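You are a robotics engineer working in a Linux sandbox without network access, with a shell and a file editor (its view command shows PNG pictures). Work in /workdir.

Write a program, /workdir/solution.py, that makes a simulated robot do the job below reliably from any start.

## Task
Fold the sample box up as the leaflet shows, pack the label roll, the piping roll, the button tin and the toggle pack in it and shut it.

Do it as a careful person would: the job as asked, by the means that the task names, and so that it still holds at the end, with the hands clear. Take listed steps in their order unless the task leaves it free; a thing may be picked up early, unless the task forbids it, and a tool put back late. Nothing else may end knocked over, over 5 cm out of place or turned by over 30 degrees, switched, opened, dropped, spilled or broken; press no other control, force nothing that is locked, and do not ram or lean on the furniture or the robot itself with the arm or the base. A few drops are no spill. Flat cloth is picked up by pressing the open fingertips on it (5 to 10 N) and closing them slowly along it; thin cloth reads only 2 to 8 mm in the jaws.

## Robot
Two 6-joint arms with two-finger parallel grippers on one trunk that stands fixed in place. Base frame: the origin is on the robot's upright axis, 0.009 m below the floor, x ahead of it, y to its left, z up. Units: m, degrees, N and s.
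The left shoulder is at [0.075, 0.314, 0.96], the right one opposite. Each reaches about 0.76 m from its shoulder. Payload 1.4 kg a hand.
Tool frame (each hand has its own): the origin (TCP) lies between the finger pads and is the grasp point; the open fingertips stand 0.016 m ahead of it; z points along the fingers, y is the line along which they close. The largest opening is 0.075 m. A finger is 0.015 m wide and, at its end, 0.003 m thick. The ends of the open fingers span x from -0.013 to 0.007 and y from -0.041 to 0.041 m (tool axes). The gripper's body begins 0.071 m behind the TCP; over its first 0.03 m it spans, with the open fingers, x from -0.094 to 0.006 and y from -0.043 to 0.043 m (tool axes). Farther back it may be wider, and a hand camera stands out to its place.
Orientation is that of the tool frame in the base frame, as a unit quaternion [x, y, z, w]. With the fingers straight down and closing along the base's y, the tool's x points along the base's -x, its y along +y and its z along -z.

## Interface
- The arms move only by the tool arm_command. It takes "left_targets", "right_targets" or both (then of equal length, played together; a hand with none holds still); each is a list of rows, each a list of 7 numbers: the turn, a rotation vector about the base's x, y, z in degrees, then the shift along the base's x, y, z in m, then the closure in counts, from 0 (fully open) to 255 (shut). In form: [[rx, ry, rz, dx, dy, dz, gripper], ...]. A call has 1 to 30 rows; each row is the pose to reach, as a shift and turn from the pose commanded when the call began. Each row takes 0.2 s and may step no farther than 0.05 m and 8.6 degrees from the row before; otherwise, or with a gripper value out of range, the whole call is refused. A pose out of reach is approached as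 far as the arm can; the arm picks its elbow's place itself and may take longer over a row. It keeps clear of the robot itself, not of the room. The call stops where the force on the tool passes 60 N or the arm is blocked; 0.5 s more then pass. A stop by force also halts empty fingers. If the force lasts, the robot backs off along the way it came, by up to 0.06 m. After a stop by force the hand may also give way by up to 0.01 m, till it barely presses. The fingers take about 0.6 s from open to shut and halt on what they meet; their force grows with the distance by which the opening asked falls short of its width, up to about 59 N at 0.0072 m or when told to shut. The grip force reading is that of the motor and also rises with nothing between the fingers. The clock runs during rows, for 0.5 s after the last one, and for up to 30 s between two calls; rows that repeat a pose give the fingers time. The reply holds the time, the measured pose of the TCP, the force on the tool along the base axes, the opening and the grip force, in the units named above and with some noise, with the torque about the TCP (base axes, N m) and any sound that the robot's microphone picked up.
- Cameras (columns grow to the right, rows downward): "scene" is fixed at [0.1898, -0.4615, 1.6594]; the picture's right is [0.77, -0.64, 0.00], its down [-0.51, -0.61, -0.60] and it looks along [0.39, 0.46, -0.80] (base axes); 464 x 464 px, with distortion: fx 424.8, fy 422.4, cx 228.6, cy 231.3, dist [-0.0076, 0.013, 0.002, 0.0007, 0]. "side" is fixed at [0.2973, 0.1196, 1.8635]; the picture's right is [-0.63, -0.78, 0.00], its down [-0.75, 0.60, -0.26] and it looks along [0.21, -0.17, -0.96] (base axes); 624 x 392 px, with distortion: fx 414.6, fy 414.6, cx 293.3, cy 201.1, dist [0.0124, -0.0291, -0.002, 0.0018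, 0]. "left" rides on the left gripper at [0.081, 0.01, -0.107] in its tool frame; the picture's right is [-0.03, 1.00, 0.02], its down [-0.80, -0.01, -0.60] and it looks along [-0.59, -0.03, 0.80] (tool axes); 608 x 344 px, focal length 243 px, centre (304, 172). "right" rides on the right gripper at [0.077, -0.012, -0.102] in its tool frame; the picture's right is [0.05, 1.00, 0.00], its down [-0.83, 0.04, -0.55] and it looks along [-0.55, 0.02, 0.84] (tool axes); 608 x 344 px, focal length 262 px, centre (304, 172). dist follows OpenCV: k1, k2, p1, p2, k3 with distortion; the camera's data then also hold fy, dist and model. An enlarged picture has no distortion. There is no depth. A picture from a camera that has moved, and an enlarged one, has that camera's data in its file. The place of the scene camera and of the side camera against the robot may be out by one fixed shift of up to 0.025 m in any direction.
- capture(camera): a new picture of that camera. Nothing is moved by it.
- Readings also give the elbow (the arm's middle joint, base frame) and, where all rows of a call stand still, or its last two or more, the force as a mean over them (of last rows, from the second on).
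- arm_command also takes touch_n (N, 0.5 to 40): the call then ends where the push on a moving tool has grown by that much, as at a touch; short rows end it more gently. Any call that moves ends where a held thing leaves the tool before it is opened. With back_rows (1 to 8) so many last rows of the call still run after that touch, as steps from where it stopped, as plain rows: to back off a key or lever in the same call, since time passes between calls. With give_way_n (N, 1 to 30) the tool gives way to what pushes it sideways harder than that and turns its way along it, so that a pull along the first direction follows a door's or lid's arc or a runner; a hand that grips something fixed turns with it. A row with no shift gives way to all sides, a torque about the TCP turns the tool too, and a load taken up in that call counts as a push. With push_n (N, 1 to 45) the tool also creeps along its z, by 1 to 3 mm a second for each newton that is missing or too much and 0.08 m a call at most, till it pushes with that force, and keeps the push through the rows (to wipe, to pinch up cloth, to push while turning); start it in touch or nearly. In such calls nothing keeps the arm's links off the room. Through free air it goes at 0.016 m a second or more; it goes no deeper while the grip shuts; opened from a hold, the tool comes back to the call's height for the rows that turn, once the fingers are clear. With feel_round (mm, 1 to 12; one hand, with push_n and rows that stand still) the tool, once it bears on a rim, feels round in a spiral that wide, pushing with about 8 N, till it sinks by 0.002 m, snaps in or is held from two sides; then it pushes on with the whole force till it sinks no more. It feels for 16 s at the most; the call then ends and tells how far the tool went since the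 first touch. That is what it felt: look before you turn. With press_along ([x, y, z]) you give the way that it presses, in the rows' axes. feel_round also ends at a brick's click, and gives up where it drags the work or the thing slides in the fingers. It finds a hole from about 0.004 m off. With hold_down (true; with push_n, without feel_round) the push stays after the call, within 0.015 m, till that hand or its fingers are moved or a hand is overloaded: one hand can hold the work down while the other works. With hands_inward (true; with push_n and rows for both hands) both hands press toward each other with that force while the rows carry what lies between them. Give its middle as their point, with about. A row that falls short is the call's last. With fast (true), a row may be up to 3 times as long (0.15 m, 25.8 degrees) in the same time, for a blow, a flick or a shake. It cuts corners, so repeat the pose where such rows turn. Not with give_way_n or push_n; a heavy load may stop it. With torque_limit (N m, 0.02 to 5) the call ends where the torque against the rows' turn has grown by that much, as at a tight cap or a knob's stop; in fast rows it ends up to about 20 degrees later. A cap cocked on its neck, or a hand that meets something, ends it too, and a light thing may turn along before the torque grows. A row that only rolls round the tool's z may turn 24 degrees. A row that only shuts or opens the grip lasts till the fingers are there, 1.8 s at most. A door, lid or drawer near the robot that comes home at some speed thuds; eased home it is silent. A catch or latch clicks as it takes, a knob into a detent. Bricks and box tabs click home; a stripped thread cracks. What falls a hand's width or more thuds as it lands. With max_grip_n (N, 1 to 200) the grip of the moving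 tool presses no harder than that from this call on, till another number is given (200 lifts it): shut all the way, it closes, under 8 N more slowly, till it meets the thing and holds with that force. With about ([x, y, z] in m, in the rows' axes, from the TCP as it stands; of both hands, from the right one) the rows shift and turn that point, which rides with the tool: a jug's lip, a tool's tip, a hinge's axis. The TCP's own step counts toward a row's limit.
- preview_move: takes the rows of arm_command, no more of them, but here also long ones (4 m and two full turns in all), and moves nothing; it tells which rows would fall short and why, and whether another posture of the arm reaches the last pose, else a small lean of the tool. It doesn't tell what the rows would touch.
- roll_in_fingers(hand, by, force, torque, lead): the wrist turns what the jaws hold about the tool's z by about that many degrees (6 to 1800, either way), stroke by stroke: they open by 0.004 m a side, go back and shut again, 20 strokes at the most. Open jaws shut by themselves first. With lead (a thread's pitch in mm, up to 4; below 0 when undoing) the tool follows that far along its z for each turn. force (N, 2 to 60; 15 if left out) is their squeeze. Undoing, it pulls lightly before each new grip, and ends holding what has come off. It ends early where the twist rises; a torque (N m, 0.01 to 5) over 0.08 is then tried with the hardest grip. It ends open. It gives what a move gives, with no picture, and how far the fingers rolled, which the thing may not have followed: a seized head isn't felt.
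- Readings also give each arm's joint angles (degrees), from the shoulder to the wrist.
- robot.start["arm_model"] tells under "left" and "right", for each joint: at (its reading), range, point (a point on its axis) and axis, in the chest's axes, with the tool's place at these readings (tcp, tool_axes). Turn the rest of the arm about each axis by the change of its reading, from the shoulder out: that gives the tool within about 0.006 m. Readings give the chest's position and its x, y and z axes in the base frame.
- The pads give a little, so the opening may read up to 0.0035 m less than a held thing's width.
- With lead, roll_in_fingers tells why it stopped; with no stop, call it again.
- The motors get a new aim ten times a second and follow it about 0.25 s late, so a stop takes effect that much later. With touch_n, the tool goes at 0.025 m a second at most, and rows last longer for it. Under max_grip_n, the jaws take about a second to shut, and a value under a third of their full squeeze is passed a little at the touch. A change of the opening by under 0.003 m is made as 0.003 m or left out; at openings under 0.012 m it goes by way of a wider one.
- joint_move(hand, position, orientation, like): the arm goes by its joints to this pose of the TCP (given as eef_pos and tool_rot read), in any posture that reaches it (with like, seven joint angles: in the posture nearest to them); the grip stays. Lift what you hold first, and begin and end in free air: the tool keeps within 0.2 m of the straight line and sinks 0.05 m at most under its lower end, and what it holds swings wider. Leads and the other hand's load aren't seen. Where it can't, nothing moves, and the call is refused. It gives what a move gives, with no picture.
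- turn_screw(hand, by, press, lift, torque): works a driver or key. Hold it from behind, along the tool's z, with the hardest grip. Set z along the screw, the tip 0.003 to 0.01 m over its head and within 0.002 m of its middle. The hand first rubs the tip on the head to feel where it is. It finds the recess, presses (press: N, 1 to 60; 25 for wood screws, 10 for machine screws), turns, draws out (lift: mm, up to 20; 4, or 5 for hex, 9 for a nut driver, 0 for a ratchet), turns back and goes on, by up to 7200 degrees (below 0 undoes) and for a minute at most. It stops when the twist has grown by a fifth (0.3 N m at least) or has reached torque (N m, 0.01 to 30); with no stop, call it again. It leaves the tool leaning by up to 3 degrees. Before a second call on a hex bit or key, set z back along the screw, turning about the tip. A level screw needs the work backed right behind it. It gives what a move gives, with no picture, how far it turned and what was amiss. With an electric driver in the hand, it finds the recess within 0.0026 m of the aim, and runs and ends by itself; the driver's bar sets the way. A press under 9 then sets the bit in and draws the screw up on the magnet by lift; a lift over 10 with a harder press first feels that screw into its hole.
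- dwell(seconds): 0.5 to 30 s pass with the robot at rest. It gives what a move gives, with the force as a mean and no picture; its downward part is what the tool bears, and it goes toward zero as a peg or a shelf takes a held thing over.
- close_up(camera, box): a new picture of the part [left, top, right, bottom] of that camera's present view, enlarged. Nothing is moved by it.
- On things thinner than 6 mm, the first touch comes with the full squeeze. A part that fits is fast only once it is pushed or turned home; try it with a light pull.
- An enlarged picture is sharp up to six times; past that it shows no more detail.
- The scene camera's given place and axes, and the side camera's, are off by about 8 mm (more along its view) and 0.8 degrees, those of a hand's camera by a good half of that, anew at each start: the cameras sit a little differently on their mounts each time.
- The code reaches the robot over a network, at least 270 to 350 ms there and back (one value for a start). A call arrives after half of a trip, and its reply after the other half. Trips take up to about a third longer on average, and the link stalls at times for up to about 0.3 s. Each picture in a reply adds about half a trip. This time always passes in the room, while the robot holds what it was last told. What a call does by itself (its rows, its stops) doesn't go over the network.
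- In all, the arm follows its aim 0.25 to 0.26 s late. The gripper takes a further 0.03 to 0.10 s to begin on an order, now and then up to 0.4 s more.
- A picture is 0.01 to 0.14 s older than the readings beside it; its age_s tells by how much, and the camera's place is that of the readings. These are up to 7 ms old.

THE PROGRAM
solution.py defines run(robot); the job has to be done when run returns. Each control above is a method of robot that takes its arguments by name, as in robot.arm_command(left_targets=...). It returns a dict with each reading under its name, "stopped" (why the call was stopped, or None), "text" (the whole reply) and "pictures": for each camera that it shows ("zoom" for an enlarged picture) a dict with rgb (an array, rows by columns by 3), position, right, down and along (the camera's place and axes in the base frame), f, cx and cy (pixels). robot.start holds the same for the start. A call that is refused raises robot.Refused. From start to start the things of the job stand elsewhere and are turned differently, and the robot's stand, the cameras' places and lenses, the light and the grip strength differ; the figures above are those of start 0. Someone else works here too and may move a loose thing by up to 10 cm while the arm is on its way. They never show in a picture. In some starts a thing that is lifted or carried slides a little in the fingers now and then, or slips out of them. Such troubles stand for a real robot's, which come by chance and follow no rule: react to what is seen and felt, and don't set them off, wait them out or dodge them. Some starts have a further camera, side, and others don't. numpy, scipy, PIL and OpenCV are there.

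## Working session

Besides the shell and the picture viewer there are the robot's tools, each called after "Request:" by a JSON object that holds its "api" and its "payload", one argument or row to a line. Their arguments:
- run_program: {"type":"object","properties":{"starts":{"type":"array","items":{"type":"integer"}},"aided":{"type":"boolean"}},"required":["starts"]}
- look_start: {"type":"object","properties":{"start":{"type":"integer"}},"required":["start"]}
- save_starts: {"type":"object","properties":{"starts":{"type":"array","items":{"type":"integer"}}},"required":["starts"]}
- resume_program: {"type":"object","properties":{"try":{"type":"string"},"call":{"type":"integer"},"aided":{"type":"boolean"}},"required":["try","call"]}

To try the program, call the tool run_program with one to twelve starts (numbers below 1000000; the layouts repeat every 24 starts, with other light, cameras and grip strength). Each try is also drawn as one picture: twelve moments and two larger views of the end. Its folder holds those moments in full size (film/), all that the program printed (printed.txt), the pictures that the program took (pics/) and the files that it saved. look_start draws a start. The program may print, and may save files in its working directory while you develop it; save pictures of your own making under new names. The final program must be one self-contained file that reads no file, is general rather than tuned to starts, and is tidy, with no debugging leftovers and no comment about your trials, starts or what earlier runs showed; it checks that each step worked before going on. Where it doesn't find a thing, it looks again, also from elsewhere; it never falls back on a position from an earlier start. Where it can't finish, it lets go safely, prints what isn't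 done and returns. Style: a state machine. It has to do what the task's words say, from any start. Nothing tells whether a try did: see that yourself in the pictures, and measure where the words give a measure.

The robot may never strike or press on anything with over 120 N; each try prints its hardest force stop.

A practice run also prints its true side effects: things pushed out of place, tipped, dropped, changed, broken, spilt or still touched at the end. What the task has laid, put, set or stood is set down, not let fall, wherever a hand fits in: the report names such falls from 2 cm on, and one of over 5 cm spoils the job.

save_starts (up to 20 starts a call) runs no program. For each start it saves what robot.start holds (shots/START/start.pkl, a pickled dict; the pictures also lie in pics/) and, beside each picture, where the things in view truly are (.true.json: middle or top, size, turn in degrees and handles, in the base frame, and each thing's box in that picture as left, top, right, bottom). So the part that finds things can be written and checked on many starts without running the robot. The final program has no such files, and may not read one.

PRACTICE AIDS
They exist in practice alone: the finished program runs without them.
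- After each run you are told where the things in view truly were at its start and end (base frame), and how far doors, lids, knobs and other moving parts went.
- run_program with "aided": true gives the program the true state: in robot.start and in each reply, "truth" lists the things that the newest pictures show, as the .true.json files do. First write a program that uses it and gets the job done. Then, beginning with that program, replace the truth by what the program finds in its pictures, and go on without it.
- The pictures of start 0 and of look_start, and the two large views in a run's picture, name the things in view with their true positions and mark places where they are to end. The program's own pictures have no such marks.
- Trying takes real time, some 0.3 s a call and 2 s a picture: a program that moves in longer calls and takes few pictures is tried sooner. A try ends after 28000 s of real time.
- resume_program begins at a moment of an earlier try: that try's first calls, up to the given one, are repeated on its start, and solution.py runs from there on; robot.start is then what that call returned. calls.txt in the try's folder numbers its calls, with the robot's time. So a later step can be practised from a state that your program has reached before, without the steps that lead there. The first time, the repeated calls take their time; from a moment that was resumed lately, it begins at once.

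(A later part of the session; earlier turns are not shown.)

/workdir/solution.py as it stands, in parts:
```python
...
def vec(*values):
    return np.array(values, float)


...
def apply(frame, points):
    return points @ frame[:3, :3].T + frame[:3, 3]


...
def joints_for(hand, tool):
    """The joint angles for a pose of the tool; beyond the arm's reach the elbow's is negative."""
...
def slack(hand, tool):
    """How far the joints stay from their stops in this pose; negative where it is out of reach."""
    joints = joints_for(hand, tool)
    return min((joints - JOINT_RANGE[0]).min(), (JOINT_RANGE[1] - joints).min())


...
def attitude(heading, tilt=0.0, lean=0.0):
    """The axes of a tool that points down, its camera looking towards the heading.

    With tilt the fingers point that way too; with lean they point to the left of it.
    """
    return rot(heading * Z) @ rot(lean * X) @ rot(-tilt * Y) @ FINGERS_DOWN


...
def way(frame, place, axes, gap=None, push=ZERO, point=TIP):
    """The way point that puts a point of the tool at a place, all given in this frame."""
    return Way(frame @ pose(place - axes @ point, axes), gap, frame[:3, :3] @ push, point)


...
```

```bash
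cd /workdir && cat > /tmp/t.py <<'E'
import sys;sys.path[:0]=['/workdir']
from solution import *
for x, y, z, heading, tilt, lean in [(270,370,185,0,-5,0),(290, 130, 190, -15, -8, 0), (400, 150, 110, -30, 20, -30), (370, 80, 110, 0, 25, 25), (410, 280, 170, -90, -15, 0),(350, 200, 170, 65, -10, 0), (270, 370, 185, 0, -12, 0)]:
    T=way(np.eye(4),vec(x,y,750+z),attitude(heading,tilt,lean)).tool;print(joints_for('left',T),slack('left',T),apply(T,vec(85,0,-110)))
E
python3 /tmp/t.py
```

```text
[-14.5   3.7 108.6  72.6  91.2 -14.4] 15.418699131448449 [ 197.3  370.  1067.8]
[32.3 20.1 88.3 79.2 87.6 17.1] 8.783062613221347 [ 226.6  147.  1076.5]
[  9.1  25.  103.3  41.1  55.9 -12.2] 46.9197228741551 [316.7 249.8 937.7]
[ 47.4  33.4  88.8  57.6 124.8  41.6] 30.448752648276994 [240.6  46.7 931.3]
[ 17.6  23.4  90.5  70.7 104.3 -71.8] 17.263614555397155 [ 410.   328.5 1063.4]
[  5.4  13.4 102.1  67.8  80.6  70.2] 20.165421989962525 [ 324.3  144.9 1058.7]
[-13.5  10.3 103.4  78.   92.8 -13.2] 10.040385811585793 [ 214.   370.  1075.7]
```

Request:
{"api": "run_program", "payload": {
  "starts": [0,1,2,3,4,5,6,7,8,9,10,11],
  "aided": true
}}

```text
start 0: the program ran to its end; ended at 78 s after 26 calls; force stops 0; side effects: none; picture: runs/053_start0/film.png
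truly, at the start (base frame, m): sample box middle [0.462, 0.105, 0.75], turned -63.0 degrees; label roll middle [0.498, -0.111, 0.759]; sample box inside top [0.464, 0.106, 0.752], turned -63.0 degrees; piping roll middle [0.482, -0.208, 0.759]; button tin middle [0.45, 0.304, 0.759], turned 62.0 degrees; toggle pack middle [0.584, 0.346, 0.76], turned -33.0 degrees; sample box left side middle [0.413, 0.203, 0.75], turned to 0.0 degrees (shut 90.0, open 0.0); sample box left front ear middle [0.326, 0.159, 0.75], turned to -0.0 degrees (shut 90.0, open 0.0); sample box left back ear middle [0.497, 0.246, 0.75], turned to 0.0 degrees (shut 90.0, open 0.0)
truly, at the end (base frame, m): sample box middle [0.462, 0.105, 0.75], turned -63.0 degrees; label roll middle [0.498, -0.111, 0.759]; sample box inside top [0.464, 0.106, 0.752], turned -63.0 degrees; piping roll middle [0.482, -0.208, 0.759]; button tin middle [0.45, 0.304, 0.759], turned 62.0 degrees; toggle pack middle [0.584, 0.346, 0.76], turned -33.0 degrees; sample box left side middle [0.413, 0.203, 0.75], turned to 0.0 degrees (shut 90.0, open 0.0); sample box left front ear middle [0.326, 0.159, 0.75], turned to -0.0 degrees (shut 90.0, open 0.0); sample box left back ear middle [0.497, 0.246, 0.75], turned to 0.0 degrees (shut 90.0, open 0.0); sample box left lid wing middle [0.586, 0.279, 0.75], turned to 0.0 degrees (shut 90.0, open 0.0); sample box front wall middle [0.377, 0.062, 0.75], turned to -0.0 degrees (shut 90.0, open 0.0); sample box wall top middle [0.353, 0.05, 0.75], turned to -0.0 degrees (shut 90.0, open 0.0); sample box inner wall middle [0.33, 0.038, 0.75], turned to -0.0 degrees (shut 90.0, open 0.0); sample box back wall middle [0.547, 0.148, 0.75], turned to -0.0 degrees (shut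 90.0, open 0.0); sample box right front ear middle [0.425, -0.037, 0.75], turned to -0.0 degrees (shut 90.0, open 0.0); sample box lid middle [0.628, 0.188, 0.75], turned to -0.0 degrees (shut 90.0, open 0.0)
truly, parts that move: sample box left side turns from 90 (shut) to 0 (open) degrees: 0 at the start, 0 to 0 on the way, 0 at the end; sample box left front ear turns from 90 (shut) to 0 (open) degrees: -0 at the start, -0 to -0 on the way, -0 at the end; sample box left back ear turns from 90 (shut) to 0 (open) degrees: 0 at the start, 0 to 0 on the way, 0 at the end; sample box front wall turns from 90 (shut) to 0 (open) degrees: -0 at the start, -0 to -0 on the way, -0 at the end; sample box left lid wing turns from 90 (shut) to 0 (open) degrees: 0 at the start, 0 to 0 on the way, 0 at the end; sample box wall top turns from 90 (shut) to 0 (open) degrees: -0 at the start, -0 to -0 on the way, -0 at the end; sample box inner wall turns from 90 (shut) to 0 (open) degrees: -0 at the start, -0 to -0 on the way, -0 at the end; sample box back wall turns from 90 (shut) to 0 (open) degrees: -0 at the start, -0 to -0 on the way, -0 at the end

start 1: the program ran to its end; ended at 71 s after 26 calls; force stops 0; side effects: none; picture: runs/053_start1/film.png
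truly, at the start (base frame, m): sample box middle [0.499, 0.02, 0.744], turned 130.0 degrees; label roll middle [0.508, -0.382, 0.753]; sample box inside top [0.498, 0.019, 0.746], turned 130.0 degrees; piping roll middle [0.294, 0.119, 0.752]; button tin middle [0.308, -0.298, 0.753], turned -124.0 degrees; toggle pack middle [0.474, 0.223, 0.753], turned 146.0 degrees; sample box lid flap middle [0.292, -0.154, 0.744], turned to 0.0 degrees (shut 90.0, open 0.0); sample box left lid wing middle [0.42, -0.177, 0.744], turned to 0.0 degrees (shut 90.0, open 0.0); sample box lid middle [0.358, -0.099, 0.744], turned to 0.0 degrees (shut 90.0, open 0.0); sample box right back ear middle [0.356, 0.043, 0.744], turned to 0.0 degrees (shut 90.0, open 0.0); sample box right lid wing middle [0.291, -0.025, 0.744], turned to 0.0 degrees (shut 90.0, open 0.0); sample box left back ear middle [0.498, -0.125, 0.744], turned to 0.0 degrees (shut 90.0, open 0.0); sample box back wall middle [0.427, -0.041, 0.744], turned to -0.0 degrees (shut 90.0, open 0.0); sample box right side middle [0.428, 0.104, 0.744], turned to 0.0 degrees (shut 90.0, open 0.0); sample box right front ear middle [0.503, 0.167, 0.744], turned to -0.0 degrees (shut 90.0, open 0.0); sample box left side middle [0.57, -0.064, 0.744], turned to 0.0 degrees (shut 90.0, open 0.0)
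truly, at the end (base frame, m): sample box middle [0.499, 0.02, 0.744], turned 130.0 degrees; label roll middle [0.508, -0.382, 0.753]; sample box inside top [0.498, 0.019, 0.746], turned 130.0 degrees; piping roll middle [0.294, 0.119, 0.752]; button tin middle [0.308, -0.298, 0.753], turned -124.0 degrees; toggle pack middle [0.474, 0.223, 0.753], turned 146.0 degrees; sample box lid flap middle [0.292, -0.154, 0.744], turned to 0.0 degrees (shut 90.0, open 0.0); sample box left lid wing middle [0.42, -0.177, 0.744], turned to 0.0 degrees (shut 90.0, open 0.0); sample box lid middle [0.358, -0.099, 0.744], turned to 0.0 degrees (shut 90.0, open 0.0); sample box right front ear middle [0.503, 0.167, 0.744], turned to -0.0 degrees (shut 90.0, open 0.0); sample box right side middle [0.428, 0.104, 0.744], turned to 0.0 degrees (shut 90.0, open 0.0); sample box left back ear middle [0.498, -0.125, 0.744], turned to 0.0 degrees (shut 90.0, open 0.0); sample box right back ear middle [0.356, 0.043, 0.744], turned to 0.0 degrees (shut 90.0, open 0.0); sample box right lid wing middle [0.291, -0.025, 0.744], turned to 0.0 degrees (shut 90.0, open 0.0); sample box back wall middle [0.427, -0.041, 0.744], turned to -0.0 degrees (shut 90.0, open 0.0); leaflet middle [0.697, -0.455, 0.875], turned -91.0 degrees
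truly, parts that move: sample box lid flap turns from 90 (shut) to 0 (open) degrees: 0 at the start, 0 to 0 on the way, 0 at the end; sample box left lid wing turns from 90 (shut) to 0 (open) degrees: 0 at the start, 0 to 0 on the way, 0 at the end; sample box lid turns from 90 (shut) to 0 (open) degrees: 0 at the start, 0 to 0 on the way, 0 at the end; sample box right back ear turns from 90 (shut) to 0 (open) degrees: 0 at the start, 0 to 0 on the way, 0 at the end; sample box right lid wing turns from 90 (shut) to 0 (open) degrees: 0 at the start, 0 to 0 on the way, 0 at the end; sample box left back ear turns from 90 (shut) to 0 (open) degrees: 0 at the start, 0 to 0 on the way, 0 at the end; sample box back wall turns from 90 (shut) to 0 (open) degrees: -0 at the start, -0 to -0 on the way, -0 at the end; sample box right side turns from 90 (shut) to 0 (open) degrees: 0 at the start, 0 to 0 on the way, 0 at the end

start 2: the program ran to its end; ended at 72 s after 26 calls; force stops 0; side effects: none; picture: runs/053_start2/film.png
truly, at the start (base frame, m): sample box middle [0.395, -0.072, 0.741], turned -75.0 degrees; label roll middle [0.477, 0.178, 0.75]; sample box inside top [0.397, -0.071, 0.742], turned -75.0 degrees; piping roll middle [0.305, 0.258, 0.75]; button tin middle [0.242, -0.261, 0.749], turned 76.0 degrees; toggle pack middle [0.202, -0.356, 0.749], turned -4.0 degrees; sample box right front ear middle [0.33, -0.203, 0.741], turned to -0.0 degrees (shut 90.0, open 0.0); sample box right side middle [0.424, -0.178, 0.741], turned to 0.0 degrees (shut 90.0, open 0.0); sample box wall top middle [0.277, -0.103, 0.741], turned to -0.0 degrees (shut 90.0, open 0.0); sample box inner wall middle [0.252, -0.11, 0.741], turned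 to 0.0 degrees (shut 90.0, open 0.0); sample box front wall middle [0.303, -0.096, 0.741], turned to -0.0 degrees (shut 90.0, open 0.0); sample box left front ear middle [0.273, 0.01, 0.741], turned to -0.0 degrees (shut 90.0, open 0.0); sample box left side middle [0.367, 0.035, 0.741], turned to 0.0 degrees (shut 90.0, open 0.0); sample box right back ear middle [0.515, -0.153, 0.741], turned to 0.0 degrees (shut 90.0, open 0.0); sample box left back ear middle [0.459, 0.059, 0.741], turned to 0.0 degrees (shut 90.0, open 0.0); sample box back wall middle [0.487, -0.047, 0.741], turned to -0.0 degrees (shut 90.0, open 0.0)
truly, at the end (base frame, m): sample box middle [0.395, -0.072, 0.741], turned -75.0 degrees; label roll middle [0.477, 0.178, 0.75]; sample box inside top [0.397, -0.071, 0.742], turned -75.0 degrees; piping roll middle [0.305, 0.258, 0.75]; button tin middle [0.242, -0.261, 0.749], turned 76.0 degrees; toggle pack middle [0.202, -0.356, 0.749], turned -4.0 degrees; sample box right front ear middle [0.33, -0.203, 0.741], turned to -0.0 degrees (shut 90.0, open 0.0); sample box right side middle [0.424, -0.178, 0.741], turned to 0.0 degrees (shut 90.0, open 0.0); sample box inner wall middle [0.252, -0.11, 0.741], turned to 0.0 degrees (shut 90.0, open 0.0); sample box wall top middle [0.277, -0.103, 0.741], turned to -0.0 degrees (shut 90.0, open 0.0); sample box front wall middle [0.303, -0.096, 0.741], turned to -0.0 degrees (shut 90.0, open 0.0); leaflet middle [0.595, -0.503, 0.872], turned -102.0 degrees; sample box right back ear middle [0.515, -0.153, 0.741], turned to 0.0 degrees (shut 90.0, open 0.0); sample box left side middle [0.367, 0.035, 0.741], turned to 0.0 degrees (shut 90.0, open 0.0); sample box left back ear middle [0.459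, 0.059, 0.741], turned to 0.0 degrees (shut 90.0, open 0.0); sample box left front ear middle [0.273, 0.01, 0.741], turned to -0.0 degrees (shut 90.0, open 0.0)
truly, parts that move: sample box right front ear turns from 90 (shut) to 0 (open) degrees: -0 at the start, -0 to -0 on the way, -0 at the end; sample box right side turns from 90 (shut) to 0 (open) degrees: 0 at the start, 0 to 0 on the way, 0 at the end; sample box wall top turns from 90 (shut) to 0 (open) degrees: -0 at the start, -0 to -0 on the way, -0 at the end; sample box inner wall turns from 90 (shut) to 0 (open) degrees: 0 at the start, 0 to 0 on the way, 0 at the end; sample box front wall turns from 90 (shut) to 0 (open) degrees: -0 at the start, -0 to -0 on the way, -0 at the end; sample box left front ear turns from 90 (shut) to 0 (open) degrees: -0 at the start, -0 to -0 on the way, -0 at the end; sample box left side turns from 90 (shut) to 0 (open) degrees: 0 at the start, 0 to 0 on the way, 0 at the end; sample box right back ear turns from 90 (shut) to 0 (open) degrees: 0 at the start, 0 to 0 on the way, 0 at the end

start 3: the program ran to its end; ended at 77 s after 26 calls; force stops 0; side effects: none; picture: runs/053_start3/film.png
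truly, at the start (base frame, m): sample box middle [0.417, -0.001, 0.735], turned 137.0 degrees; label roll middle [0.392, 0.245, 0.743]; sample box inside top [0.416, -0.002, 0.737], turned 137.0 degrees; piping roll middle [0.238, 0.158, 0.743]; button tin middle [0.612, -0.267, 0.744], turned -94.0 degrees; toggle pack middle [0.538, -0.157, 0.744], turned 81.0 degrees; sample box left lid wing middle [0.36, -0.206, 0.735], turned to 0.0 degrees (shut 90.0, open 0.0); sample box left back ear middle [0.432, -0.145, 0.735], turned to 0.0 degrees (shut 90.0, open 0.0); sample box lid middle [0.29, -0.135, 0.735], turned to 0.0 degrees (shut 90.0, open 0.0); sample box lid flap middle [0.231, -0.198, 0.735], turned to 0.0 degrees (shut 90.0, open 0.0); sample box back wall middle [0.352, -0.07, 0.735], turned to -0.0 degrees (shut 90.0, open 0.0); sample box right side middle [0.337, 0.075, 0.735], turned to 0.0 degrees (shut 90.0, open 0.0); sample box right front ear middle [0.404, 0.145, 0.735], turned to -0.0 degrees (shut 90.0, open 0.0); sample box left side middle [0.497, -0.077, 0.735], turned to 0.0 degrees (shut 90.0, open 0.0); sample box right back ear middle [0.272, 0.006, 0.735], turned to 0.0 degrees (shut 90.0, open 0.0); sample box right lid wing middle [0.215, -0.069, 0.735], turned to 0.0 degrees (shut 90.0, open 0.0)
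truly, at the end (base frame, m): sample box middle [0.417, -0.001, 0.735], turned 137.0 degrees; label roll middle [0.392, 0.245, 0.743]; sample box inside top [0.416, -0.002, 0.737], turned 137.0 degrees; piping roll middle [0.238, 0.158, 0.743]; button tin middle [0.612, -0.267, 0.744], turned -94.0 degrees; toggle pack middle [0.538, -0.157, 0.744], turned 81.0 degrees; sample box left lid wing middle [0.36, -0.206, 0.735], turned to 0.0 degrees (shut 90.0, open 0.0); sample box lid flap middle [0.231, -0.198, 0.735], turned to 0.0 degrees (shut 90.0, open 0.0); sample box lid middle [0.29, -0.135, 0.735], turned to 0.0 degrees (shut 90.0, open 0.0); sample box right front ear middle [0.404, 0.145, 0.735], turned to -0.0 degrees (shut 90.0, open 0.0); sample box left back ear middle [0.432, -0.145, 0.735], turned to 0.0 degrees (shut 90.0, open 0.0); sample box right side middle [0.337, 0.075, 0.735], turned to 0.0 degrees (shut 90.0, open 0.0); sample box back wall middle [0.352, -0.07, 0.735], turned to -0.0 degrees (shut 90.0, open 0.0); sample box right lid wing middle [0.215, -0.069, 0.735], turned to 0.0 degrees (shut 90.0, open 0.0); sample box left side middle [0.497, -0.077, 0.735], turned to 0.0 degrees (shut 90.0, open 0.0); sample box inner wall middle [0.519, 0.107, 0.735], turned to 0.0 degrees (shut 90.0, open 0.0)
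truly, parts that move: sample box left lid wing turns from 90 (shut) to 0 (open) degrees: 0 at the start, 0 to 0 on the way, 0 at the end; sample box left back ear turns from 90 (shut) to 0 (open) degrees: 0 at the start, 0 to 0 on the way, 0 at the end; sample box lid turns from 90 (shut) to 0 (open) degrees: 0 at the start, 0 to 0 on the way, 0 at the end; sample box lid flap turns from 90 (shut) to 0 (open) degrees: 0 at the start, 0 to 0 on the way, 0 at the end; sample box back wall turns from 90 (shut) to 0 (open) degrees: -0 at the start, -0 to -0 on the way, -0 at the end; sample box right side turns from 90 (shut) to 0 (open) degrees: 0 at the start, 0 to 0 on the way, 0 at the end; sample box right front ear turns from 90 (shut) to 0 (open) degrees: -0 at the start, -0 to -0 on the way, -0 at the end; sample box left side turns from 90 (shut) to 0 (open) degrees: 0 at the start, 0 to 0 on the way, 0 at the end

start 4: the program ran to its end; ended at 71 s after 26 calls; force stops 0; side effects: none; picture: runs/053_start4/film.png
truly, at the start (base frame, m): sample box middle [0.449, 0.05, 0.732], turned -105.0 degrees; label roll middle [0.387, -0.375, 0.741]; sample box inside top [0.451, 0.049, 0.734], turned -105.0 degrees; piping roll middle [0.368, -0.205, 0.741]; button tin middle [0.266, 0.217, 0.741], turned 17.0 degrees; toggle pack middle [0.411, 0.26, 0.741], turned 160.0 degrees; sample box right side middle [0.421, -0.057, 0.732], turned to 0.0 degrees (shut 90.0, open 0.0); sample box right front ear middle [0.326, -0.031, 0.732], turned to -0.0 degrees (shut 90.0, open 0.0); sample box inner wall middle [0.305, 0.088, 0.732], turned to 0.0 degrees (shut 90.0, open 0.0); sample box left front ear middle [0.383, 0.181, 0.732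], turned to -0.0 degrees (shut 90.0, open 0.0); sample box wall top middle [0.331, 0.081, 0.732], turned to -0.0 degrees (shut 90.0, open 0.0); sample box front wall middle [0.357, 0.074, 0.732], turned to -0.0 degrees (shut 90.0, open 0.0); sample box right back ear middle [0.512, -0.081, 0.732], turned to 0.0 degrees (shut 90.0, open 0.0); sample box left side middle [0.477, 0.156, 0.732], turned to 0.0 degrees (shut 90.0, open 0.0); sample box right lid wing middle [0.605, -0.095, 0.732], turned to 0.0 degrees (shut 90.0, open 0.0); sample box back wall middle [0.541, 0.025, 0.732], turned to -0.0 degrees (shut 90.0, open 0.0)
truly, at the end (base frame, m): sample box middle [0.449, 0.05, 0.732], turned -105.0 degrees; label roll middle [0.387, -0.375, 0.741]; sample box inside top [0.451, 0.049, 0.734], turned -105.0 degrees; piping roll middle [0.368, -0.205, 0.741]; button tin middle [0.266, 0.217, 0.741], turned 17.0 degrees; toggle pack middle [0.411, 0.26, 0.741], turned 160.0 degrees; sample box left front ear middle [0.383, 0.181, 0.732], turned to -0.0 degrees (shut 90.0, open 0.0); sample box inner wall middle [0.305, 0.088, 0.732], turned to 0.0 degrees (shut 90.0, open 0.0); sample box left side middle [0.477, 0.156, 0.732], turned to 0.0 degrees (shut 90.0, open 0.0); sample box wall top middle [0.331, 0.081, 0.732], turned to -0.0 degrees (shut 90.0, open 0.0); sample box front wall middle [0.357, 0.074, 0.732], turned to -0.0 degrees (shut 90.0, open 0.0); sample box right front ear middle [0.326, -0.031, 0.732], turned to -0.0 degrees (shut 90.0, open 0.0); sample box right side middle [0.421, -0.057, 0.732], turned to 0.0 degrees (shut 90.0, open 0.0); sample box right back ear middle [0.512, -0.081, 0.732], turned to 0.0 degrees (shut 90.0, open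 0.0); sample box left back ear middle [0.569, 0.132, 0.732], turned to 0.0 degrees (shut 90.0, open 0.0)
truly, parts that move: sample box right side turns from 90 (shut) to 0 (open) degrees: 0 at the start, 0 to 0 on the way, 0 at the end; sample box right front ear turns from 90 (shut) to 0 (open) degrees: -0 at the start, -0 to -0 on the way, -0 at the end; sample box inner wall turns from 90 (shut) to 0 (open) degrees: 0 at the start, 0 to 0 on the way, 0 at the end; sample box left front ear turns from 90 (shut) to 0 (open) degrees: -0 at the start, -0 to -0 on the way, -0 at the end; sample box wall top turns from 90 (shut) to 0 (open) degrees: -0 at the start, -0 to -0 on the way, -0 at the end; sample box front wall turns from 90 (shut) to 0 (open) degrees: -0 at the start, -0 to -0 on the way, -0 at the end; sample box right back ear turns from 90 (shut) to 0 (open) degrees: 0 at the start, 0 to 0 on the way, 0 at the end; sample box left side turns from 90 (shut) to 0 (open) degrees: 0 at the start, 0 to 0 on the way, 0 at the end

start 5: the program ran to its end; ended at 79 s after 26 calls; force stops 0; side effects: none; picture: runs/053_start5/film.png
truly, at the start (base frame, m): sample box middle [0.415, -0.014, 0.74], turned -107.0 degrees; label roll middle [0.584, 0.181, 0.749]; sample box inside top [0.417, -0.014, 0.742], turned -107.0 degrees; piping roll middle [0.396, -0.407, 0.748]; button tin middle [0.453, 0.201, 0.749], turned -133.0 degrees; toggle pack middle [0.341, -0.236, 0.749], turned -10.0 degrees; sample box right front ear middle [0.29, -0.091, 0.74], turned to -0.0 degrees (shut 90.0, open 0.0); sample box right side middle [0.383, -0.119, 0.74], turned to 0.0 degrees (shut 90.0, open 0.0); sample box right back ear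 middle [0.474, -0.146, 0.74], turned to 0.0 degrees (shut 90.0, open 0.0); sample box front wall middle [0.324, 0.013, 0.74], turned to -0.0 degrees (shut 90.0, open 0.0); sample box wall top middle [0.298, 0.021, 0.74], turned to -0.0 degrees (shut 90.0, open 0.0); sample box inner wall middle [0.273, 0.029, 0.74], turned to 0.0 degrees (shut 90.0, open 0.0); sample box back wall middle [0.506, -0.041, 0.74], turned to -0.0 degrees (shut 90.0, open 0.0); sample box right lid wing middle [0.567, -0.163, 0.74], turned to 0.0 degrees (shut 90.0, open 0.0); sample box left front ear middle [0.353, 0.119, 0.74], turned to -0.0 degrees (shut 90.0, open 0.0); sample box left side middle [0.447, 0.092, 0.74], turned to 0.0 degrees (shut 90.0, open 0.0)
truly, at the end (base frame, m): sample box middle [0.415, -0.014, 0.74], turned -107.0 degrees; label roll middle [0.584, 0.181, 0.749]; sample box inside top [0.417, -0.014, 0.742], turned -107.0 degrees; piping roll middle [0.396, -0.407, 0.748]; button tin middle [0.453, 0.201, 0.749], turned -133.0 degrees; toggle pack middle [0.341, -0.236, 0.749], turned -10.0 degrees; sample box left front ear middle [0.353, 0.119, 0.74], turned to -0.0 degrees (shut 90.0, open 0.0); sample box right side middle [0.383, -0.119, 0.74], turned to 0.0 degrees (shut 90.0, open 0.0); sample box right front ear middle [0.29, -0.091, 0.74], turned to -0.0 degrees (shut 90.0, open 0.0); sample box right back ear middle [0.474, -0.146, 0.74], turned to 0.0 degrees (shut 90.0, open 0.0); sample box left side middle [0.447, 0.092, 0.74], turned to 0.0 degrees (shut 90.0, open 0.0); sample box inner wall middle [0.273, 0.029, 0.74], turned to 0.0 degrees (shut 90.0, open 0.0); sample box wall top middle [0.298, 0.021, 0.74], turned to -0.0 degrees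 (shut 90.0, open 0.0); sample box front wall middle [0.324, 0.013, 0.74], turned to -0.0 degrees (shut 90.0, open 0.0); sample box right lid wing middle [0.567, -0.163, 0.74], turned to 0.0 degrees (shut 90.0, open 0.0); leaflet middle [0.703, -0.409, 0.872], turned -73.0 degrees
truly, parts that move: sample box right front ear turns from 90 (shut) to 0 (open) degrees: -0 at the start, -0 to -0 on the way, -0 at the end; sample box right side turns from 90 (shut) to 0 (open) degrees: 0 at the start, 0 to 0 on the way, 0 at the end; sample box right back ear turns from 90 (shut) to 0 (open) degrees: 0 at the start, 0 to 0 on the way, 0 at the end; sample box front wall turns from 90 (shut) to 0 (open) degrees: -0 at the start, -0 to -0 on the way, -0 at the end; sample box wall top turns from 90 (shut) to 0 (open) degrees: -0 at the start, -0 to -0 on the way, -0 at the end; sample box inner wall turns from 90 (shut) to 0 (open) degrees: 0 at the start, 0 to 0 on the way, 0 at the end; sample box back wall turns from 90 (shut) to 0 (open) degrees: -0 at the start, -0 to -0 on the way, -0 at the end; sample box right lid wing turns from 90 (shut) to 0 (open) degrees: 0 at the start, 0 to 0 on the way, 0 at the end

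start 6: the program ran to its end; ended at 76 s after 26 calls; force stops 0; side effects: none; picture: runs/053_start6/film.png
truly, at the start (base frame, m): sample box middle [0.48, -0.082, 0.746], turned -54.0 degrees; label roll middle [0.549, -0.304, 0.754]; sample box inside top [0.481, -0.081, 0.747], turned -54.0 degrees; piping roll middle [0.63, 0.17, 0.753]; button tin middle [0.373, 0.173, 0.753], turned 82.0 degrees; toggle pack middle [0.402, -0.308, 0.754], turned -110.0 degrees; sample box inner wall middle [0.36, -0.17, 0.746], turned to 0.0 degrees (shut 90.0, open 0.0); sample box wall top middle [0.381, -0.155, 0.746], turned to -0.0 degrees (shut 90.0, open 0.0); sample box front wall middle [0.403, -0.139, 0.746], turned to -0.0 degrees (shut 90.0, open 0.0); sample box right front ear middle [0.466, -0.229, 0.746], turned to -0.0 degrees (shut 90.0, open 0.0); sample box left front ear middle [0.336, -0.051, 0.746], turned to -0.0 degrees (shut 90.0, open 0.0); sample box right side middle [0.545, -0.171, 0.746], turned to 0.0 degrees (shut 90.0, open 0.0); sample box left side middle [0.415, 0.006, 0.746], turned to 0.0 degrees (shut 90.0, open 0.0); sample box back wall middle [0.557, -0.026, 0.746], turned to -0.0 degrees (shut 90.0, open 0.0); sample box right back ear middle [0.621, -0.115, 0.746], turned to 0.0 degrees (shut 90.0, open 0.0); sample box left back ear middle [0.492, 0.062, 0.746], turned to 0.0 degrees (shut 90.0, open 0.0)
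truly, at the end (base frame, m): sample box middle [0.48, -0.082, 0.746], turned -54.0 degrees; label roll middle [0.549, -0.304, 0.754]; sample box inside top [0.481, -0.081, 0.747], turned -54.0 degrees; piping roll middle [0.63, 0.17, 0.753]; button tin middle [0.373, 0.173, 0.753], turned 82.0 degrees; toggle pack middle [0.402, -0.308, 0.754], turned -110.0 degrees; sample box inner wall middle [0.36, -0.17, 0.746], turned to 0.0 degrees (shut 90.0, open 0.0); sample box right front ear middle [0.466, -0.229, 0.746], turned to -0.0 degrees (shut 90.0, open 0.0); sample box wall top middle [0.381, -0.155, 0.746], turned to -0.0 degrees (shut 90.0, open 0.0); sample box front wall middle [0.403, -0.139, 0.746], turned to -0.0 degrees (shut 90.0, open 0.0); sample box left front ear middle [0.336, -0.051, 0.746], turned to -0.0 degrees (shut 90.0, open 0.0); sample box right side middle [0.545, -0.171, 0.746], turned to 0.0 degrees (shut 90.0, open 0.0); sample box left back ear middle [0.492, 0.062, 0.746], turned to 0.0 degrees (shut 90.0, open 0.0); sample box left side middle [0.415, 0.006, 0.746], turned to 0.0 degrees (shut 90.0, open 0.0); sample box left lid wing middle [0.573, 0.109, 0.746], turned to 0.0 degrees (shut 90.0, open 0.0)
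truly, parts that move: sample box inner wall turns from 90 (shut) to 0 (open) degrees: 0 at the start, 0 to 0 on the way, 0 at the end; sample box wall top turns from 90 (shut) to 0 (open) degrees: -0 at the start, -0 to -0 on the way, -0 at the end; sample box front wall turns from 90 (shut) to 0 (open) degrees: -0 at the start, -0 to -0 on the way, -0 at the end; sample box right front ear turns from 90 (shut) to 0 (open) degrees: -0 at the start, -0 to -0 on the way, -0 at the end; sample box left front ear turns from 90 (shut) to 0 (open) degrees: -0 at the start, -0 to -0 on the way, -0 at the end; sample box right side turns from 90 (shut) to 0 (open) degrees: 0 at the start, 0 to 0 on the way, 0 at the end; sample box left side turns from 90 (shut) to 0 (open) degrees: 0 at the start, 0 to 0 on the way, 0 at the end; sample box back wall turns from 90 (shut) to 0 (open) degrees: -0 at the start, -0 to -0 on the way, -0 at the end

start 7: the program ran to its end; ended at 70 s after 26 calls; force stops 0; side effects: none; picture: runs/053_start7/film.png
truly, at the start (base frame, m): sample box middle [0.438, 0.131, 0.735], turned 104.0 degrees; label roll middle [0.278, -0.112, 0.743]; sample box inside top [0.436, 0.131, 0.736], turned 104.0 degrees; piping roll middle [0.493, -0.031, 0.743]; button tin middle [0.231, 0.362, 0.743], turned 156.0 degrees; toggle pack middle [0.462, 0.396, 0.743], turned -172.0 degrees; sample box left lid wing middle [0.279, -0.011, 0.735], turned to 0.0 degrees (shut 90.0, open 0.0); sample box left back ear middle [0.372, 0.002, 0.735], turned to 0.0 degrees (shut 90.0, open 0.0); sample box lid middle [0.258, 0.087, 0.735], turned to -0.0 degrees (shut 90.0, open 0.0); sample box lid flap middle [0.175, 0.066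, 0.735], turned to -0.0 degrees (shut 90.0, open 0.0); sample box back wall middle [0.345, 0.108, 0.735], turned to -0.0 degrees (shut 90.0, open 0.0); sample box right back ear middle [0.319, 0.215, 0.735], turned to 0.0 degrees (shut 90.0, open 0.0); sample box left side middle [0.464, 0.024, 0.735], turned to 0.0 degrees (shut 90.0, open 0.0); sample box right lid wing middle [0.231, 0.183, 0.735], turned to 0.0 degrees (shut 90.0, open 0.0); sample box right side middle [0.411, 0.238, 0.735], turned to 0.0 degrees (shut 90.0, open 0.0); sample box right front ear middle [0.506, 0.262, 0.735], turned to -0.0 degrees (shut 90.0, open 0.0)
truly, at the end (base frame, m): sample box middle [0.438, 0.131, 0.735], turned 104.0 degrees; label roll middle [0.278, -0.112, 0.743]; sample box inside top [0.436, 0.131, 0.736], turned 104.0 degrees; piping roll middle [0.493, -0.031, 0.743]; button tin middle [0.231, 0.362, 0.743], turned 156.0 degrees; toggle pack middle [0.462, 0.396, 0.743], turned -172.0 degrees; sample box right back ear middle [0.319, 0.215, 0.735], turned to 0.0 degrees (shut 90.0, open 0.0); sample box right lid wing middle [0.231, 0.183, 0.735], turned to 0.0 degrees (shut 90.0, open 0.0); sample box right side middle [0.411, 0.238, 0.735], turned to 0.0 degrees (shut 90.0, open 0.0); sample box right front ear middle [0.506, 0.262, 0.735], turned to -0.0 degrees (shut 90.0, open 0.0); sample box back wall middle [0.345, 0.108, 0.735], turned to -0.0 degrees (shut 90.0, open 0.0); sample box lid middle [0.258, 0.087, 0.735], turned to -0.0 degrees (shut 90.0, open 0.0); sample box lid flap middle [0.175, 0.066, 0.735], turned to -0.0 degrees (shut 90.0, open 0.0); sample box front wall middle [0.53, 0.154, 0.735], turned to -0.0 degrees (shut 90.0, open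 0.0); sample box wall top middle [0.556, 0.161, 0.735], turned to -0.0 degrees (shut 90.0, open 0.0); sample box left lid wing middle [0.279, -0.011, 0.735], turned to 0.0 degrees (shut 90.0, open 0.0)
truly, parts that move: sample box left lid wing turns from 90 (shut) to 0 (open) degrees: 0 at the start, 0 to 0 on the way, 0 at the end; sample box left back ear turns from 90 (shut) to 0 (open) degrees: 0 at the start, 0 to 0 on the way, 0 at the end; sample box lid turns from 90 (shut) to 0 (open) degrees: -0 at the start, -0 to -0 on the way, -0 at the end; sample box lid flap turns from 90 (shut) to 0 (open) degrees: -0 at the start, -0 to -0 on the way, -0 at the end; sample box back wall turns from 90 (shut) to 0 (open) degrees: -0 at the start, -0 to -0 on the way, -0 at the end; sample box right back ear turns from 90 (shut) to 0 (open) degrees: 0 at the start, 0 to 0 on the way, 0 at the end; sample box left side turns from 90 (shut) to 0 (open) degrees: 0 at the start, 0 to 0 on the way, 0 at the end; sample box right lid wing turns from 90 (shut) to 0 (open) degrees: 0 at the start, 0 to 0 on the way, 0 at the end

start 8: the program ran to its end; ended at 76 s after 26 calls; force stops 0; side effects: none; picture: runs/053_start8/film.png
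truly, at the start (base frame, m): sample box middle [0.456, -0.117, 0.738], turned -123.0 degrees; label roll middle [0.535, 0.1, 0.747]; sample box inside top [0.457, -0.118, 0.74], turned -123.0 degrees; piping roll middle [0.34, -0.315, 0.747]; button tin middle [0.535, -0.464, 0.747], turned 4.0 degrees; toggle pack middle [0.376, 0.151, 0.746], turned 140.0 degrees; sample box right front ear middle [0.314, -0.157, 0.738], turned to -0.0 degrees (shut 90.0, open 0.0); sample box right side middle [0.396, -0.21, 0.738], turned to 0.0 degrees (shut 90.0, open 0.0); sample box right back ear middle [0.476, -0.261, 0.738], turned to 0.0 degrees (shut 90.0, open 0.0); sample box inner wall middle [0.331, -0.037, 0.738], turned to 0.0 degrees (shut 90.0, open 0.0); sample box wall top middle [0.353, -0.051, 0.738], turned to -0.0 degrees (shut 90.0, open 0.0); sample box front wall middle [0.375, -0.066, 0.738], turned to -0.0 degrees (shut 90.0, open 0.0); sample box left front ear middle [0.433, 0.028, 0.738], turned to -0.0 degrees (shut 90.0, open 0.0); sample box back wall middle [0.536, -0.169, 0.738], turned to -0.0 degrees (shut 90.0, open 0.0); sample box right lid wing middle [0.56, -0.303, 0.738], turned to 0.0 degrees (shut 90.0, open 0.0); sample box left side middle [0.515, -0.024, 0.738], turned to 0.0 degrees (shut 90.0, open 0.0)
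truly, at the end (base frame, m): sample box middle [0.456, -0.117, 0.738], turned -123.0 degrees; label roll middle [0.535, 0.1, 0.747]; sample box inside top [0.457, -0.118, 0.74], turned -123.0 degrees; piping roll middle [0.34, -0.315, 0.747]; button tin middle [0.535, -0.464, 0.747], turned 4.0 degrees; toggle pack middle [0.376, 0.151, 0.746], turned 140.0 degrees; sample box right side middle [0.396, -0.21, 0.738], turned to 0.0 degrees (shut 90.0, open 0.0); sample box right front ear middle [0.314, -0.157, 0.738], turned to -0.0 degrees (shut 90.0, open 0.0); sample box right back ear middle [0.476, -0.261, 0.738], turned to 0.0 degrees (shut 90.0, open 0.0); sample box right lid wing middle [0.56, -0.303, 0.738], turned to 0.0 degrees (shut 90.0, open 0.0); sample box front wall middle [0.375, -0.066, 0.738], turned to -0.0 degrees (shut 90.0, open 0.0); sample box wall top middle [0.353, -0.051, 0.738], turned to -0.0 degrees (shut 90.0, open 0.0); sample box back wall middle [0.536, -0.169, 0.738], turned to -0.0 degrees (shut 90.0, open 0.0); sample box inner wall middle [0.331, -0.037, 0.738], turned to 0.0 degrees (shut 90.0, open 0.0); sample box lid middle [0.612, -0.217, 0.738], turned to -0.0 degrees (shut 90.0, open 0.0); sample box left front ear middle [0.433, 0.028, 0.738], turned to -0.0 degrees (shut 90.0, open 0.0)
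truly, parts that move: sample box right front ear turns from 90 (shut) to 0 (open) degrees: -0 at the start, -0 to -0 on the way, -0 at the end; sample box right side turns from 90 (shut) to 0 (open) degrees: 0 at the start, 0 to 0 on the way, 0 at the end; sample box right back ear turns from 90 (shut) to 0 (open) degrees: 0 at the start, 0 to 0 on the way, 0 at the end; sample box inner wall turns from 90 (shut) to 0 (open) degrees: 0 at the start, 0 to 0 on the way, 0 at the end; sample box wall top turns from 90 (shut) to 0 (open) degrees: -0 at the start, -0 to -0 on the way, -0 at the end; sample box front wall turns from 90 (shut) to 0 (open) degrees: -0 at the start, -0 to -0 on the way, -0 at the end; sample box left front ear turns from 90 (shut) to 0 (open) degrees: -0 at the start, -0 to -0 on the way, -0 at the end; sample box back wall turns from 90 (shut) to 0 (open) degrees: -0 at the start, -0 to -0 on the way, -0 at the end

start 9: the program ran to its end; ended at 75 s after 26 calls; force stops 0; side effects: none; picture: runs/053_start9/film.png
truly, at the start (base frame, m): sample box middle [0.41, 0.056, 0.75], turned -53.0 degrees; label roll middle [0.233, 0.354, 0.759]; sample box inside top [0.412, 0.057, 0.752], turned -53.0 degrees; piping roll middle [0.238, 0.169, 0.758]; button tin middle [0.323, -0.165, 0.758], turned 25.0 degrees; toggle pack middle [0.357, -0.281, 0.76], turned 160.0 degrees; sample box inner wall middle [0.292, -0.033, 0.75], turned to 0.0 degrees (shut 90.0, open 0.0); sample box wall top middle [0.313, -0.017, 0.75], turned to -0.0 degrees (shut 90.0, open 0.0); sample box right front ear middle [0.399, -0.09, 0.75], turned to -0.0 degrees (shut 90.0, open 0.0); sample box front wall middle [0.334,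 -0.001, 0.75], turned to -0.0 degrees (shut 90.0, open 0.0); sample box left side middle [0.344, 0.144, 0.75], turned to 0.0 degrees (shut 90.0, open 0.0); sample box left back ear middle [0.42, 0.201, 0.75], turned to 0.0 degrees (shut 90.0, open 0.0); sample box right side middle [0.477, -0.032, 0.75], turned to 0.0 degrees (shut 90.0, open 0.0); sample box left front ear middle [0.266, 0.086, 0.75], turned to -0.0 degrees (shut 90.0, open 0.0); sample box left lid wing middle [0.501, 0.249, 0.75], turned to 0.0 degrees (shut 90.0, open 0.0); sample box back wall middle [0.486, 0.114, 0.75], turned to -0.0 degrees (shut 90.0, open 0.0)
truly, at the end (base frame, m): sample box middle [0.41, 0.056, 0.75], turned -53.0 degrees; label roll middle [0.233, 0.354, 0.759]; sample box inside top [0.412, 0.057, 0.752], turned -53.0 degrees; piping roll middle [0.238, 0.169, 0.758]; button tin middle [0.323, -0.165, 0.758], turned 25.0 degrees; toggle pack middle [0.357, -0.281, 0.76], turned 160.0 degrees; sample box left back ear middle [0.42, 0.201, 0.75], turned to 0.0 degrees (shut 90.0, open 0.0); sample box left side middle [0.344, 0.144, 0.75], turned to 0.0 degrees (shut 90.0, open 0.0); sample box left lid wing middle [0.501, 0.249, 0.75], turned to 0.0 degrees (shut 90.0, open 0.0); sample box left front ear middle [0.266, 0.086, 0.75], turned to -0.0 degrees (shut 90.0, open 0.0); sample box right front ear middle [0.399, -0.09, 0.75], turned to -0.0 degrees (shut 90.0, open 0.0); sample box back wall middle [0.486, 0.114, 0.75], turned to -0.0 degrees (shut 90.0, open 0.0); sample box inner wall middle [0.292, -0.033, 0.75], turned to 0.0 degrees (shut 90.0, open 0.0); sample box lid middle [0.558, 0.168, 0.75], turned to 0.0 degrees (shut 90.0, open 0.0); sample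 box wall top middle [0.313, -0.017, 0.75], turned to -0.0 degrees (shut 90.0, open 0.0); sample box front wall middle [0.334, -0.001, 0.75], turned to -0.0 degrees (shut 90.0, open 0.0)
truly, parts that move: sample box inner wall turns from 90 (shut) to 0 (open) degrees: 0 at the start, 0 to 0 on the way, 0 at the end; sample box wall top turns from 90 (shut) to 0 (open) degrees: -0 at the start, -0 to -0 on the way, -0 at the end; sample box right front ear turns from 90 (shut) to 0 (open) degrees: -0 at the start, -0 to -0 on the way, -0 at the end; sample box front wall turns from 90 (shut) to 0 (open) degrees: -0 at the start, -0 to -0 on the way, -0 at the end; sample box left side turns from 90 (shut) to 0 (open) degrees: 0 at the start, 0 to 0 on the way, 0 at the end; sample box left back ear turns from 90 (shut) to 0 (open) degrees: 0 at the start, 0 to 0 on the way, 0 at the end; sample box right side turns from 90 (shut) to 0 (open) degrees: 0 at the start, 0 to 0 on the way, 0 at the end; sample box left front ear turns from 90 (shut) to 0 (open) degrees: -0 at the start, -0 to -0 on the way, -0 at the end

start 10: the program ran to its end; ended at 72 s after 26 calls; force stops 0; side effects: none; picture: runs/053_start10/film.png
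truly, at the start (base frame, m): sample box middle [0.397, 0.045, 0.732], turned -85.0 degrees; label roll middle [0.398, 0.234, 0.74]; sample box inside top [0.398, 0.045, 0.733], turned -85.0 degrees; piping roll middle [0.46, -0.33, 0.74]; button tin middle [0.245, 0.232, 0.74], turned 116.0 degrees; toggle pack middle [0.421, -0.2, 0.74], turned -164.0 degrees; sample box right front ear middle [0.309, -0.073, 0.732], turned to -0.0 degrees (shut 90.0, open 0.0); sample box right side middle [0.406, -0.065, 0.732], turned to 0.0 degrees (shut 90.0, open 0.0); sample box front wall middle [0.302, 0.036, 0.732], turned to -0.0 degrees (shut 90.0, open 0.0); sample box wall top middle [0.275, 0.034, 0.732], turned to -0.0 degrees (shut 90.0, open 0.0); sample box inner wall middle [0.249, 0.032, 0.732], turned to 0.0 degrees (shut 90.0, open 0.0); sample box left front ear middle [0.29, 0.146, 0.732], turned to -0.0 degrees (shut 90.0, open 0.0); sample box left side middle [0.387, 0.155, 0.732], turned to 0.0 degrees (shut 90.0, open 0.0); sample box right back ear middle [0.501, -0.056, 0.732], turned to 0.0 degrees (shut 90.0, open 0.0); sample box back wall middle [0.492, 0.053, 0.732], turned to -0.0 degrees (shut 90.0, open 0.0); sample box left back ear middle [0.481, 0.163, 0.732], turned to 0.0 degrees (shut 90.0, open 0.0)
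truly, at the end (base frame, m): sample box middle [0.397, 0.045, 0.732], turned -85.0 degrees; label roll middle [0.398, 0.234, 0.74]; sample box inside top [0.398, 0.045, 0.733], turned -85.0 degrees; piping roll middle [0.46, -0.33, 0.74]; button tin middle [0.245, 0.232, 0.74], turned 116.0 degrees; toggle pack middle [0.421, -0.2, 0.74], turned -164.0 degrees; sample box left front ear middle [0.29, 0.146, 0.732], turned to -0.0 degrees (shut 90.0, open 0.0); sample box left side middle [0.387, 0.155, 0.732], turned to 0.0 degrees (shut 90.0, open 0.0); sample box left back ear middle [0.481, 0.163, 0.732], turned to 0.0 degrees (shut 90.0, open 0.0); sample box right front ear middle [0.309, -0.073, 0.732], turned to -0.0 degrees (shut 90.0, open 0.0); sample box right side middle [0.406, -0.065, 0.732], turned to 0.0 degrees (shut 90.0, open 0.0); sample box front wall middle [0.302, 0.036, 0.732], turned to -0.0 degrees (shut 90.0, open 0.0); sample box wall top middle [0.275, 0.034, 0.732], turned to -0.0 degrees (shut 90.0, open 0.0); sample box inner wall middle [0.249, 0.032, 0.732], turned to 0.0 degrees (shut 90.0, open 0.0); sample box left lid wing middle [0.575, 0.161, 0.732], turned to 0.0 degrees (shut 90.0, open 0.0); sample box right back ear middle [0.501, -0.056, 0.732], turned to 0.0 degrees (shut 90.0, open 0.0)
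truly, parts that move: sample box right front ear turns from 90 (shut) to 0 (open) degrees: -0 at the start, -0 to -0 on the way, -0 at the end; sample box right side turns from 90 (shut) to 0 (open) degrees: 0 at the start, 0 to 0 on the way, 0 at the end; sample box front wall turns from 90 (shut) to 0 (open) degrees: -0 at the start, -0 to -0 on the way, -0 at the end; sample box wall top turns from 90 (shut) to 0 (open) degrees: -0 at the start, -0 to -0 on the way, -0 at the end; sample box inner wall turns from 90 (shut) to 0 (open) degrees: 0 at the start, 0 to 0 on the way, 0 at the end; sample box left front ear turns from 90 (shut) to 0 (open) degrees: -0 at the start, -0 to -0 on the way, -0 at the end; sample box left side turns from 90 (shut) to 0 (open) degrees: 0 at the start, 0 to 0 on the way, 0 at the end; sample box right back ear turns from 90 (shut) to 0 (open) degrees: 0 at the start, 0 to 0 on the way, 0 at the end

start 11: the program ran to its end; ended at 72 s after 26 calls; force stops 0; side effects: none; picture: runs/053_start11/film.png
truly, at the start (base frame, m): sample box middle [0.559, 0.123, 0.742], turned 146.0 degrees; label roll middle [0.358, 0.287, 0.751]; sample box inside top [0.558, 0.121, 0.744], turned 146.0 degrees; piping roll middle [0.339, 0.141, 0.75]; button tin middle [0.535, -0.245, 0.75], turned 101.0 degrees; toggle pack middle [0.355, -0.246, 0.75], turned 117.0 degrees; sample box right back ear middle [0.415, 0.105, 0.742], turned to 0.0 degrees (shut 90.0, open 0.0); sample box right side middle [0.467, 0.184, 0.742], turned to 0.0 degrees (shut 90.0, open 0.0); sample box right lid wing middle [0.371, 0.022, 0.742], turned to 0.0 degrees (shut 90.0, open 0.0); sample box right front ear middle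 [0.521, 0.265, 0.742], turned to -0.0 degrees (shut 90.0, open 0.0); sample box lid flap middle [0.408, -0.102, 0.742], turned to 0.0 degrees (shut 90.0, open 0.0); sample box back wall middle [0.506, 0.044, 0.742], turned to -0.0 degrees (shut 90.0, open 0.0); sample box lid middle [0.456, -0.031, 0.742], turned to 0.0 degrees (shut 90.0, open 0.0); sample box front wall middle [0.612, 0.202, 0.742], turned to -0.0 degrees (shut 90.0, open 0.0); sample box wall top middle [0.627, 0.224, 0.742], turned to -0.0 degrees (shut 90.0, open 0.0); sample box inner wall middle [0.641, 0.246, 0.742], turned to 0.0 degrees (shut 90.0, open 0.0)
truly, at the end (base frame, m): sample box middle [0.559, 0.123, 0.742], turned 146.0 degrees; label roll middle [0.358, 0.287, 0.751]; sample box inside top [0.558, 0.121, 0.744], turned 146.0 degrees; piping roll middle [0.339, 0.141, 0.75]; button tin middle [0.535, -0.245, 0.75], turned 101.0 degrees; toggle pack middle [0.355, -0.246, 0.75], turned 117.0 degrees; sample box right side middle [0.467, 0.184, 0.742], turned to 0.0 degrees (shut 90.0, open 0.0); sample box right front ear middle [0.521, 0.265, 0.742], turned to -0.0 degrees (shut 90.0, open 0.0); sample box lid flap middle [0.408, -0.102, 0.742], turned to 0.0 degrees (shut 90.0, open 0.0); sample box right back ear middle [0.415, 0.105, 0.742], turned to 0.0 degrees (shut 90.0, open 0.0); sample box right lid wing middle [0.371, 0.022, 0.742], turned to 0.0 degrees (shut 90.0, open 0.0); sample box left lid wing middle [0.537, -0.089, 0.742], turned to 0.0 degrees (shut 90.0, open 0.0); sample box lid middle [0.456, -0.031, 0.742], turned to 0.0 degrees (shut 90.0, open 0.0); leaflet middle [0.704, -0.403, 0.873], turned -96.0 degrees; sample box front wall middle [0.612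, 0.202, 0.742], turned to -0.0 degrees (shut 90.0, open 0.0); sample box wall top middle [0.627, 0.224, 0.742], turned to -0.0 degrees (shut 90.0, open 0.0)
truly, parts that move: sample box right back ear turns from 90 (shut) to 0 (open) degrees: 0 at the start, 0 to 0 on the way, 0 at the end; sample box right side turns from 90 (shut) to 0 (open) degrees: 0 at the start, 0 to 0 on the way, 0 at the end; sample box right lid wing turns from 90 (shut) to 0 (open) degrees: 0 at the start, 0 to 0 on the way, 0 at the end; sample box right front ear turns from 90 (shut) to 0 (open) degrees: -0 at the start, -0 to -0 on the way, -0 at the end; sample box lid flap turns from 90 (shut) to 0 (open) degrees: 0 at the start, 0 to 0 on the way, 0 at the end; sample box back wall turns from 90 (shut) to 0 (open) degrees: -0 at the start, -0 to -0 on the way, -0 at the end; sample box lid turns from 90 (shut) to 0 (open) degrees: 0 at the start, 0 to 0 on the way, 0 at the end; sample box front wall turns from 90 (shut) to 0 (open) degrees: -0 at the start, -0 to -0 on the way, -0 at the end
```

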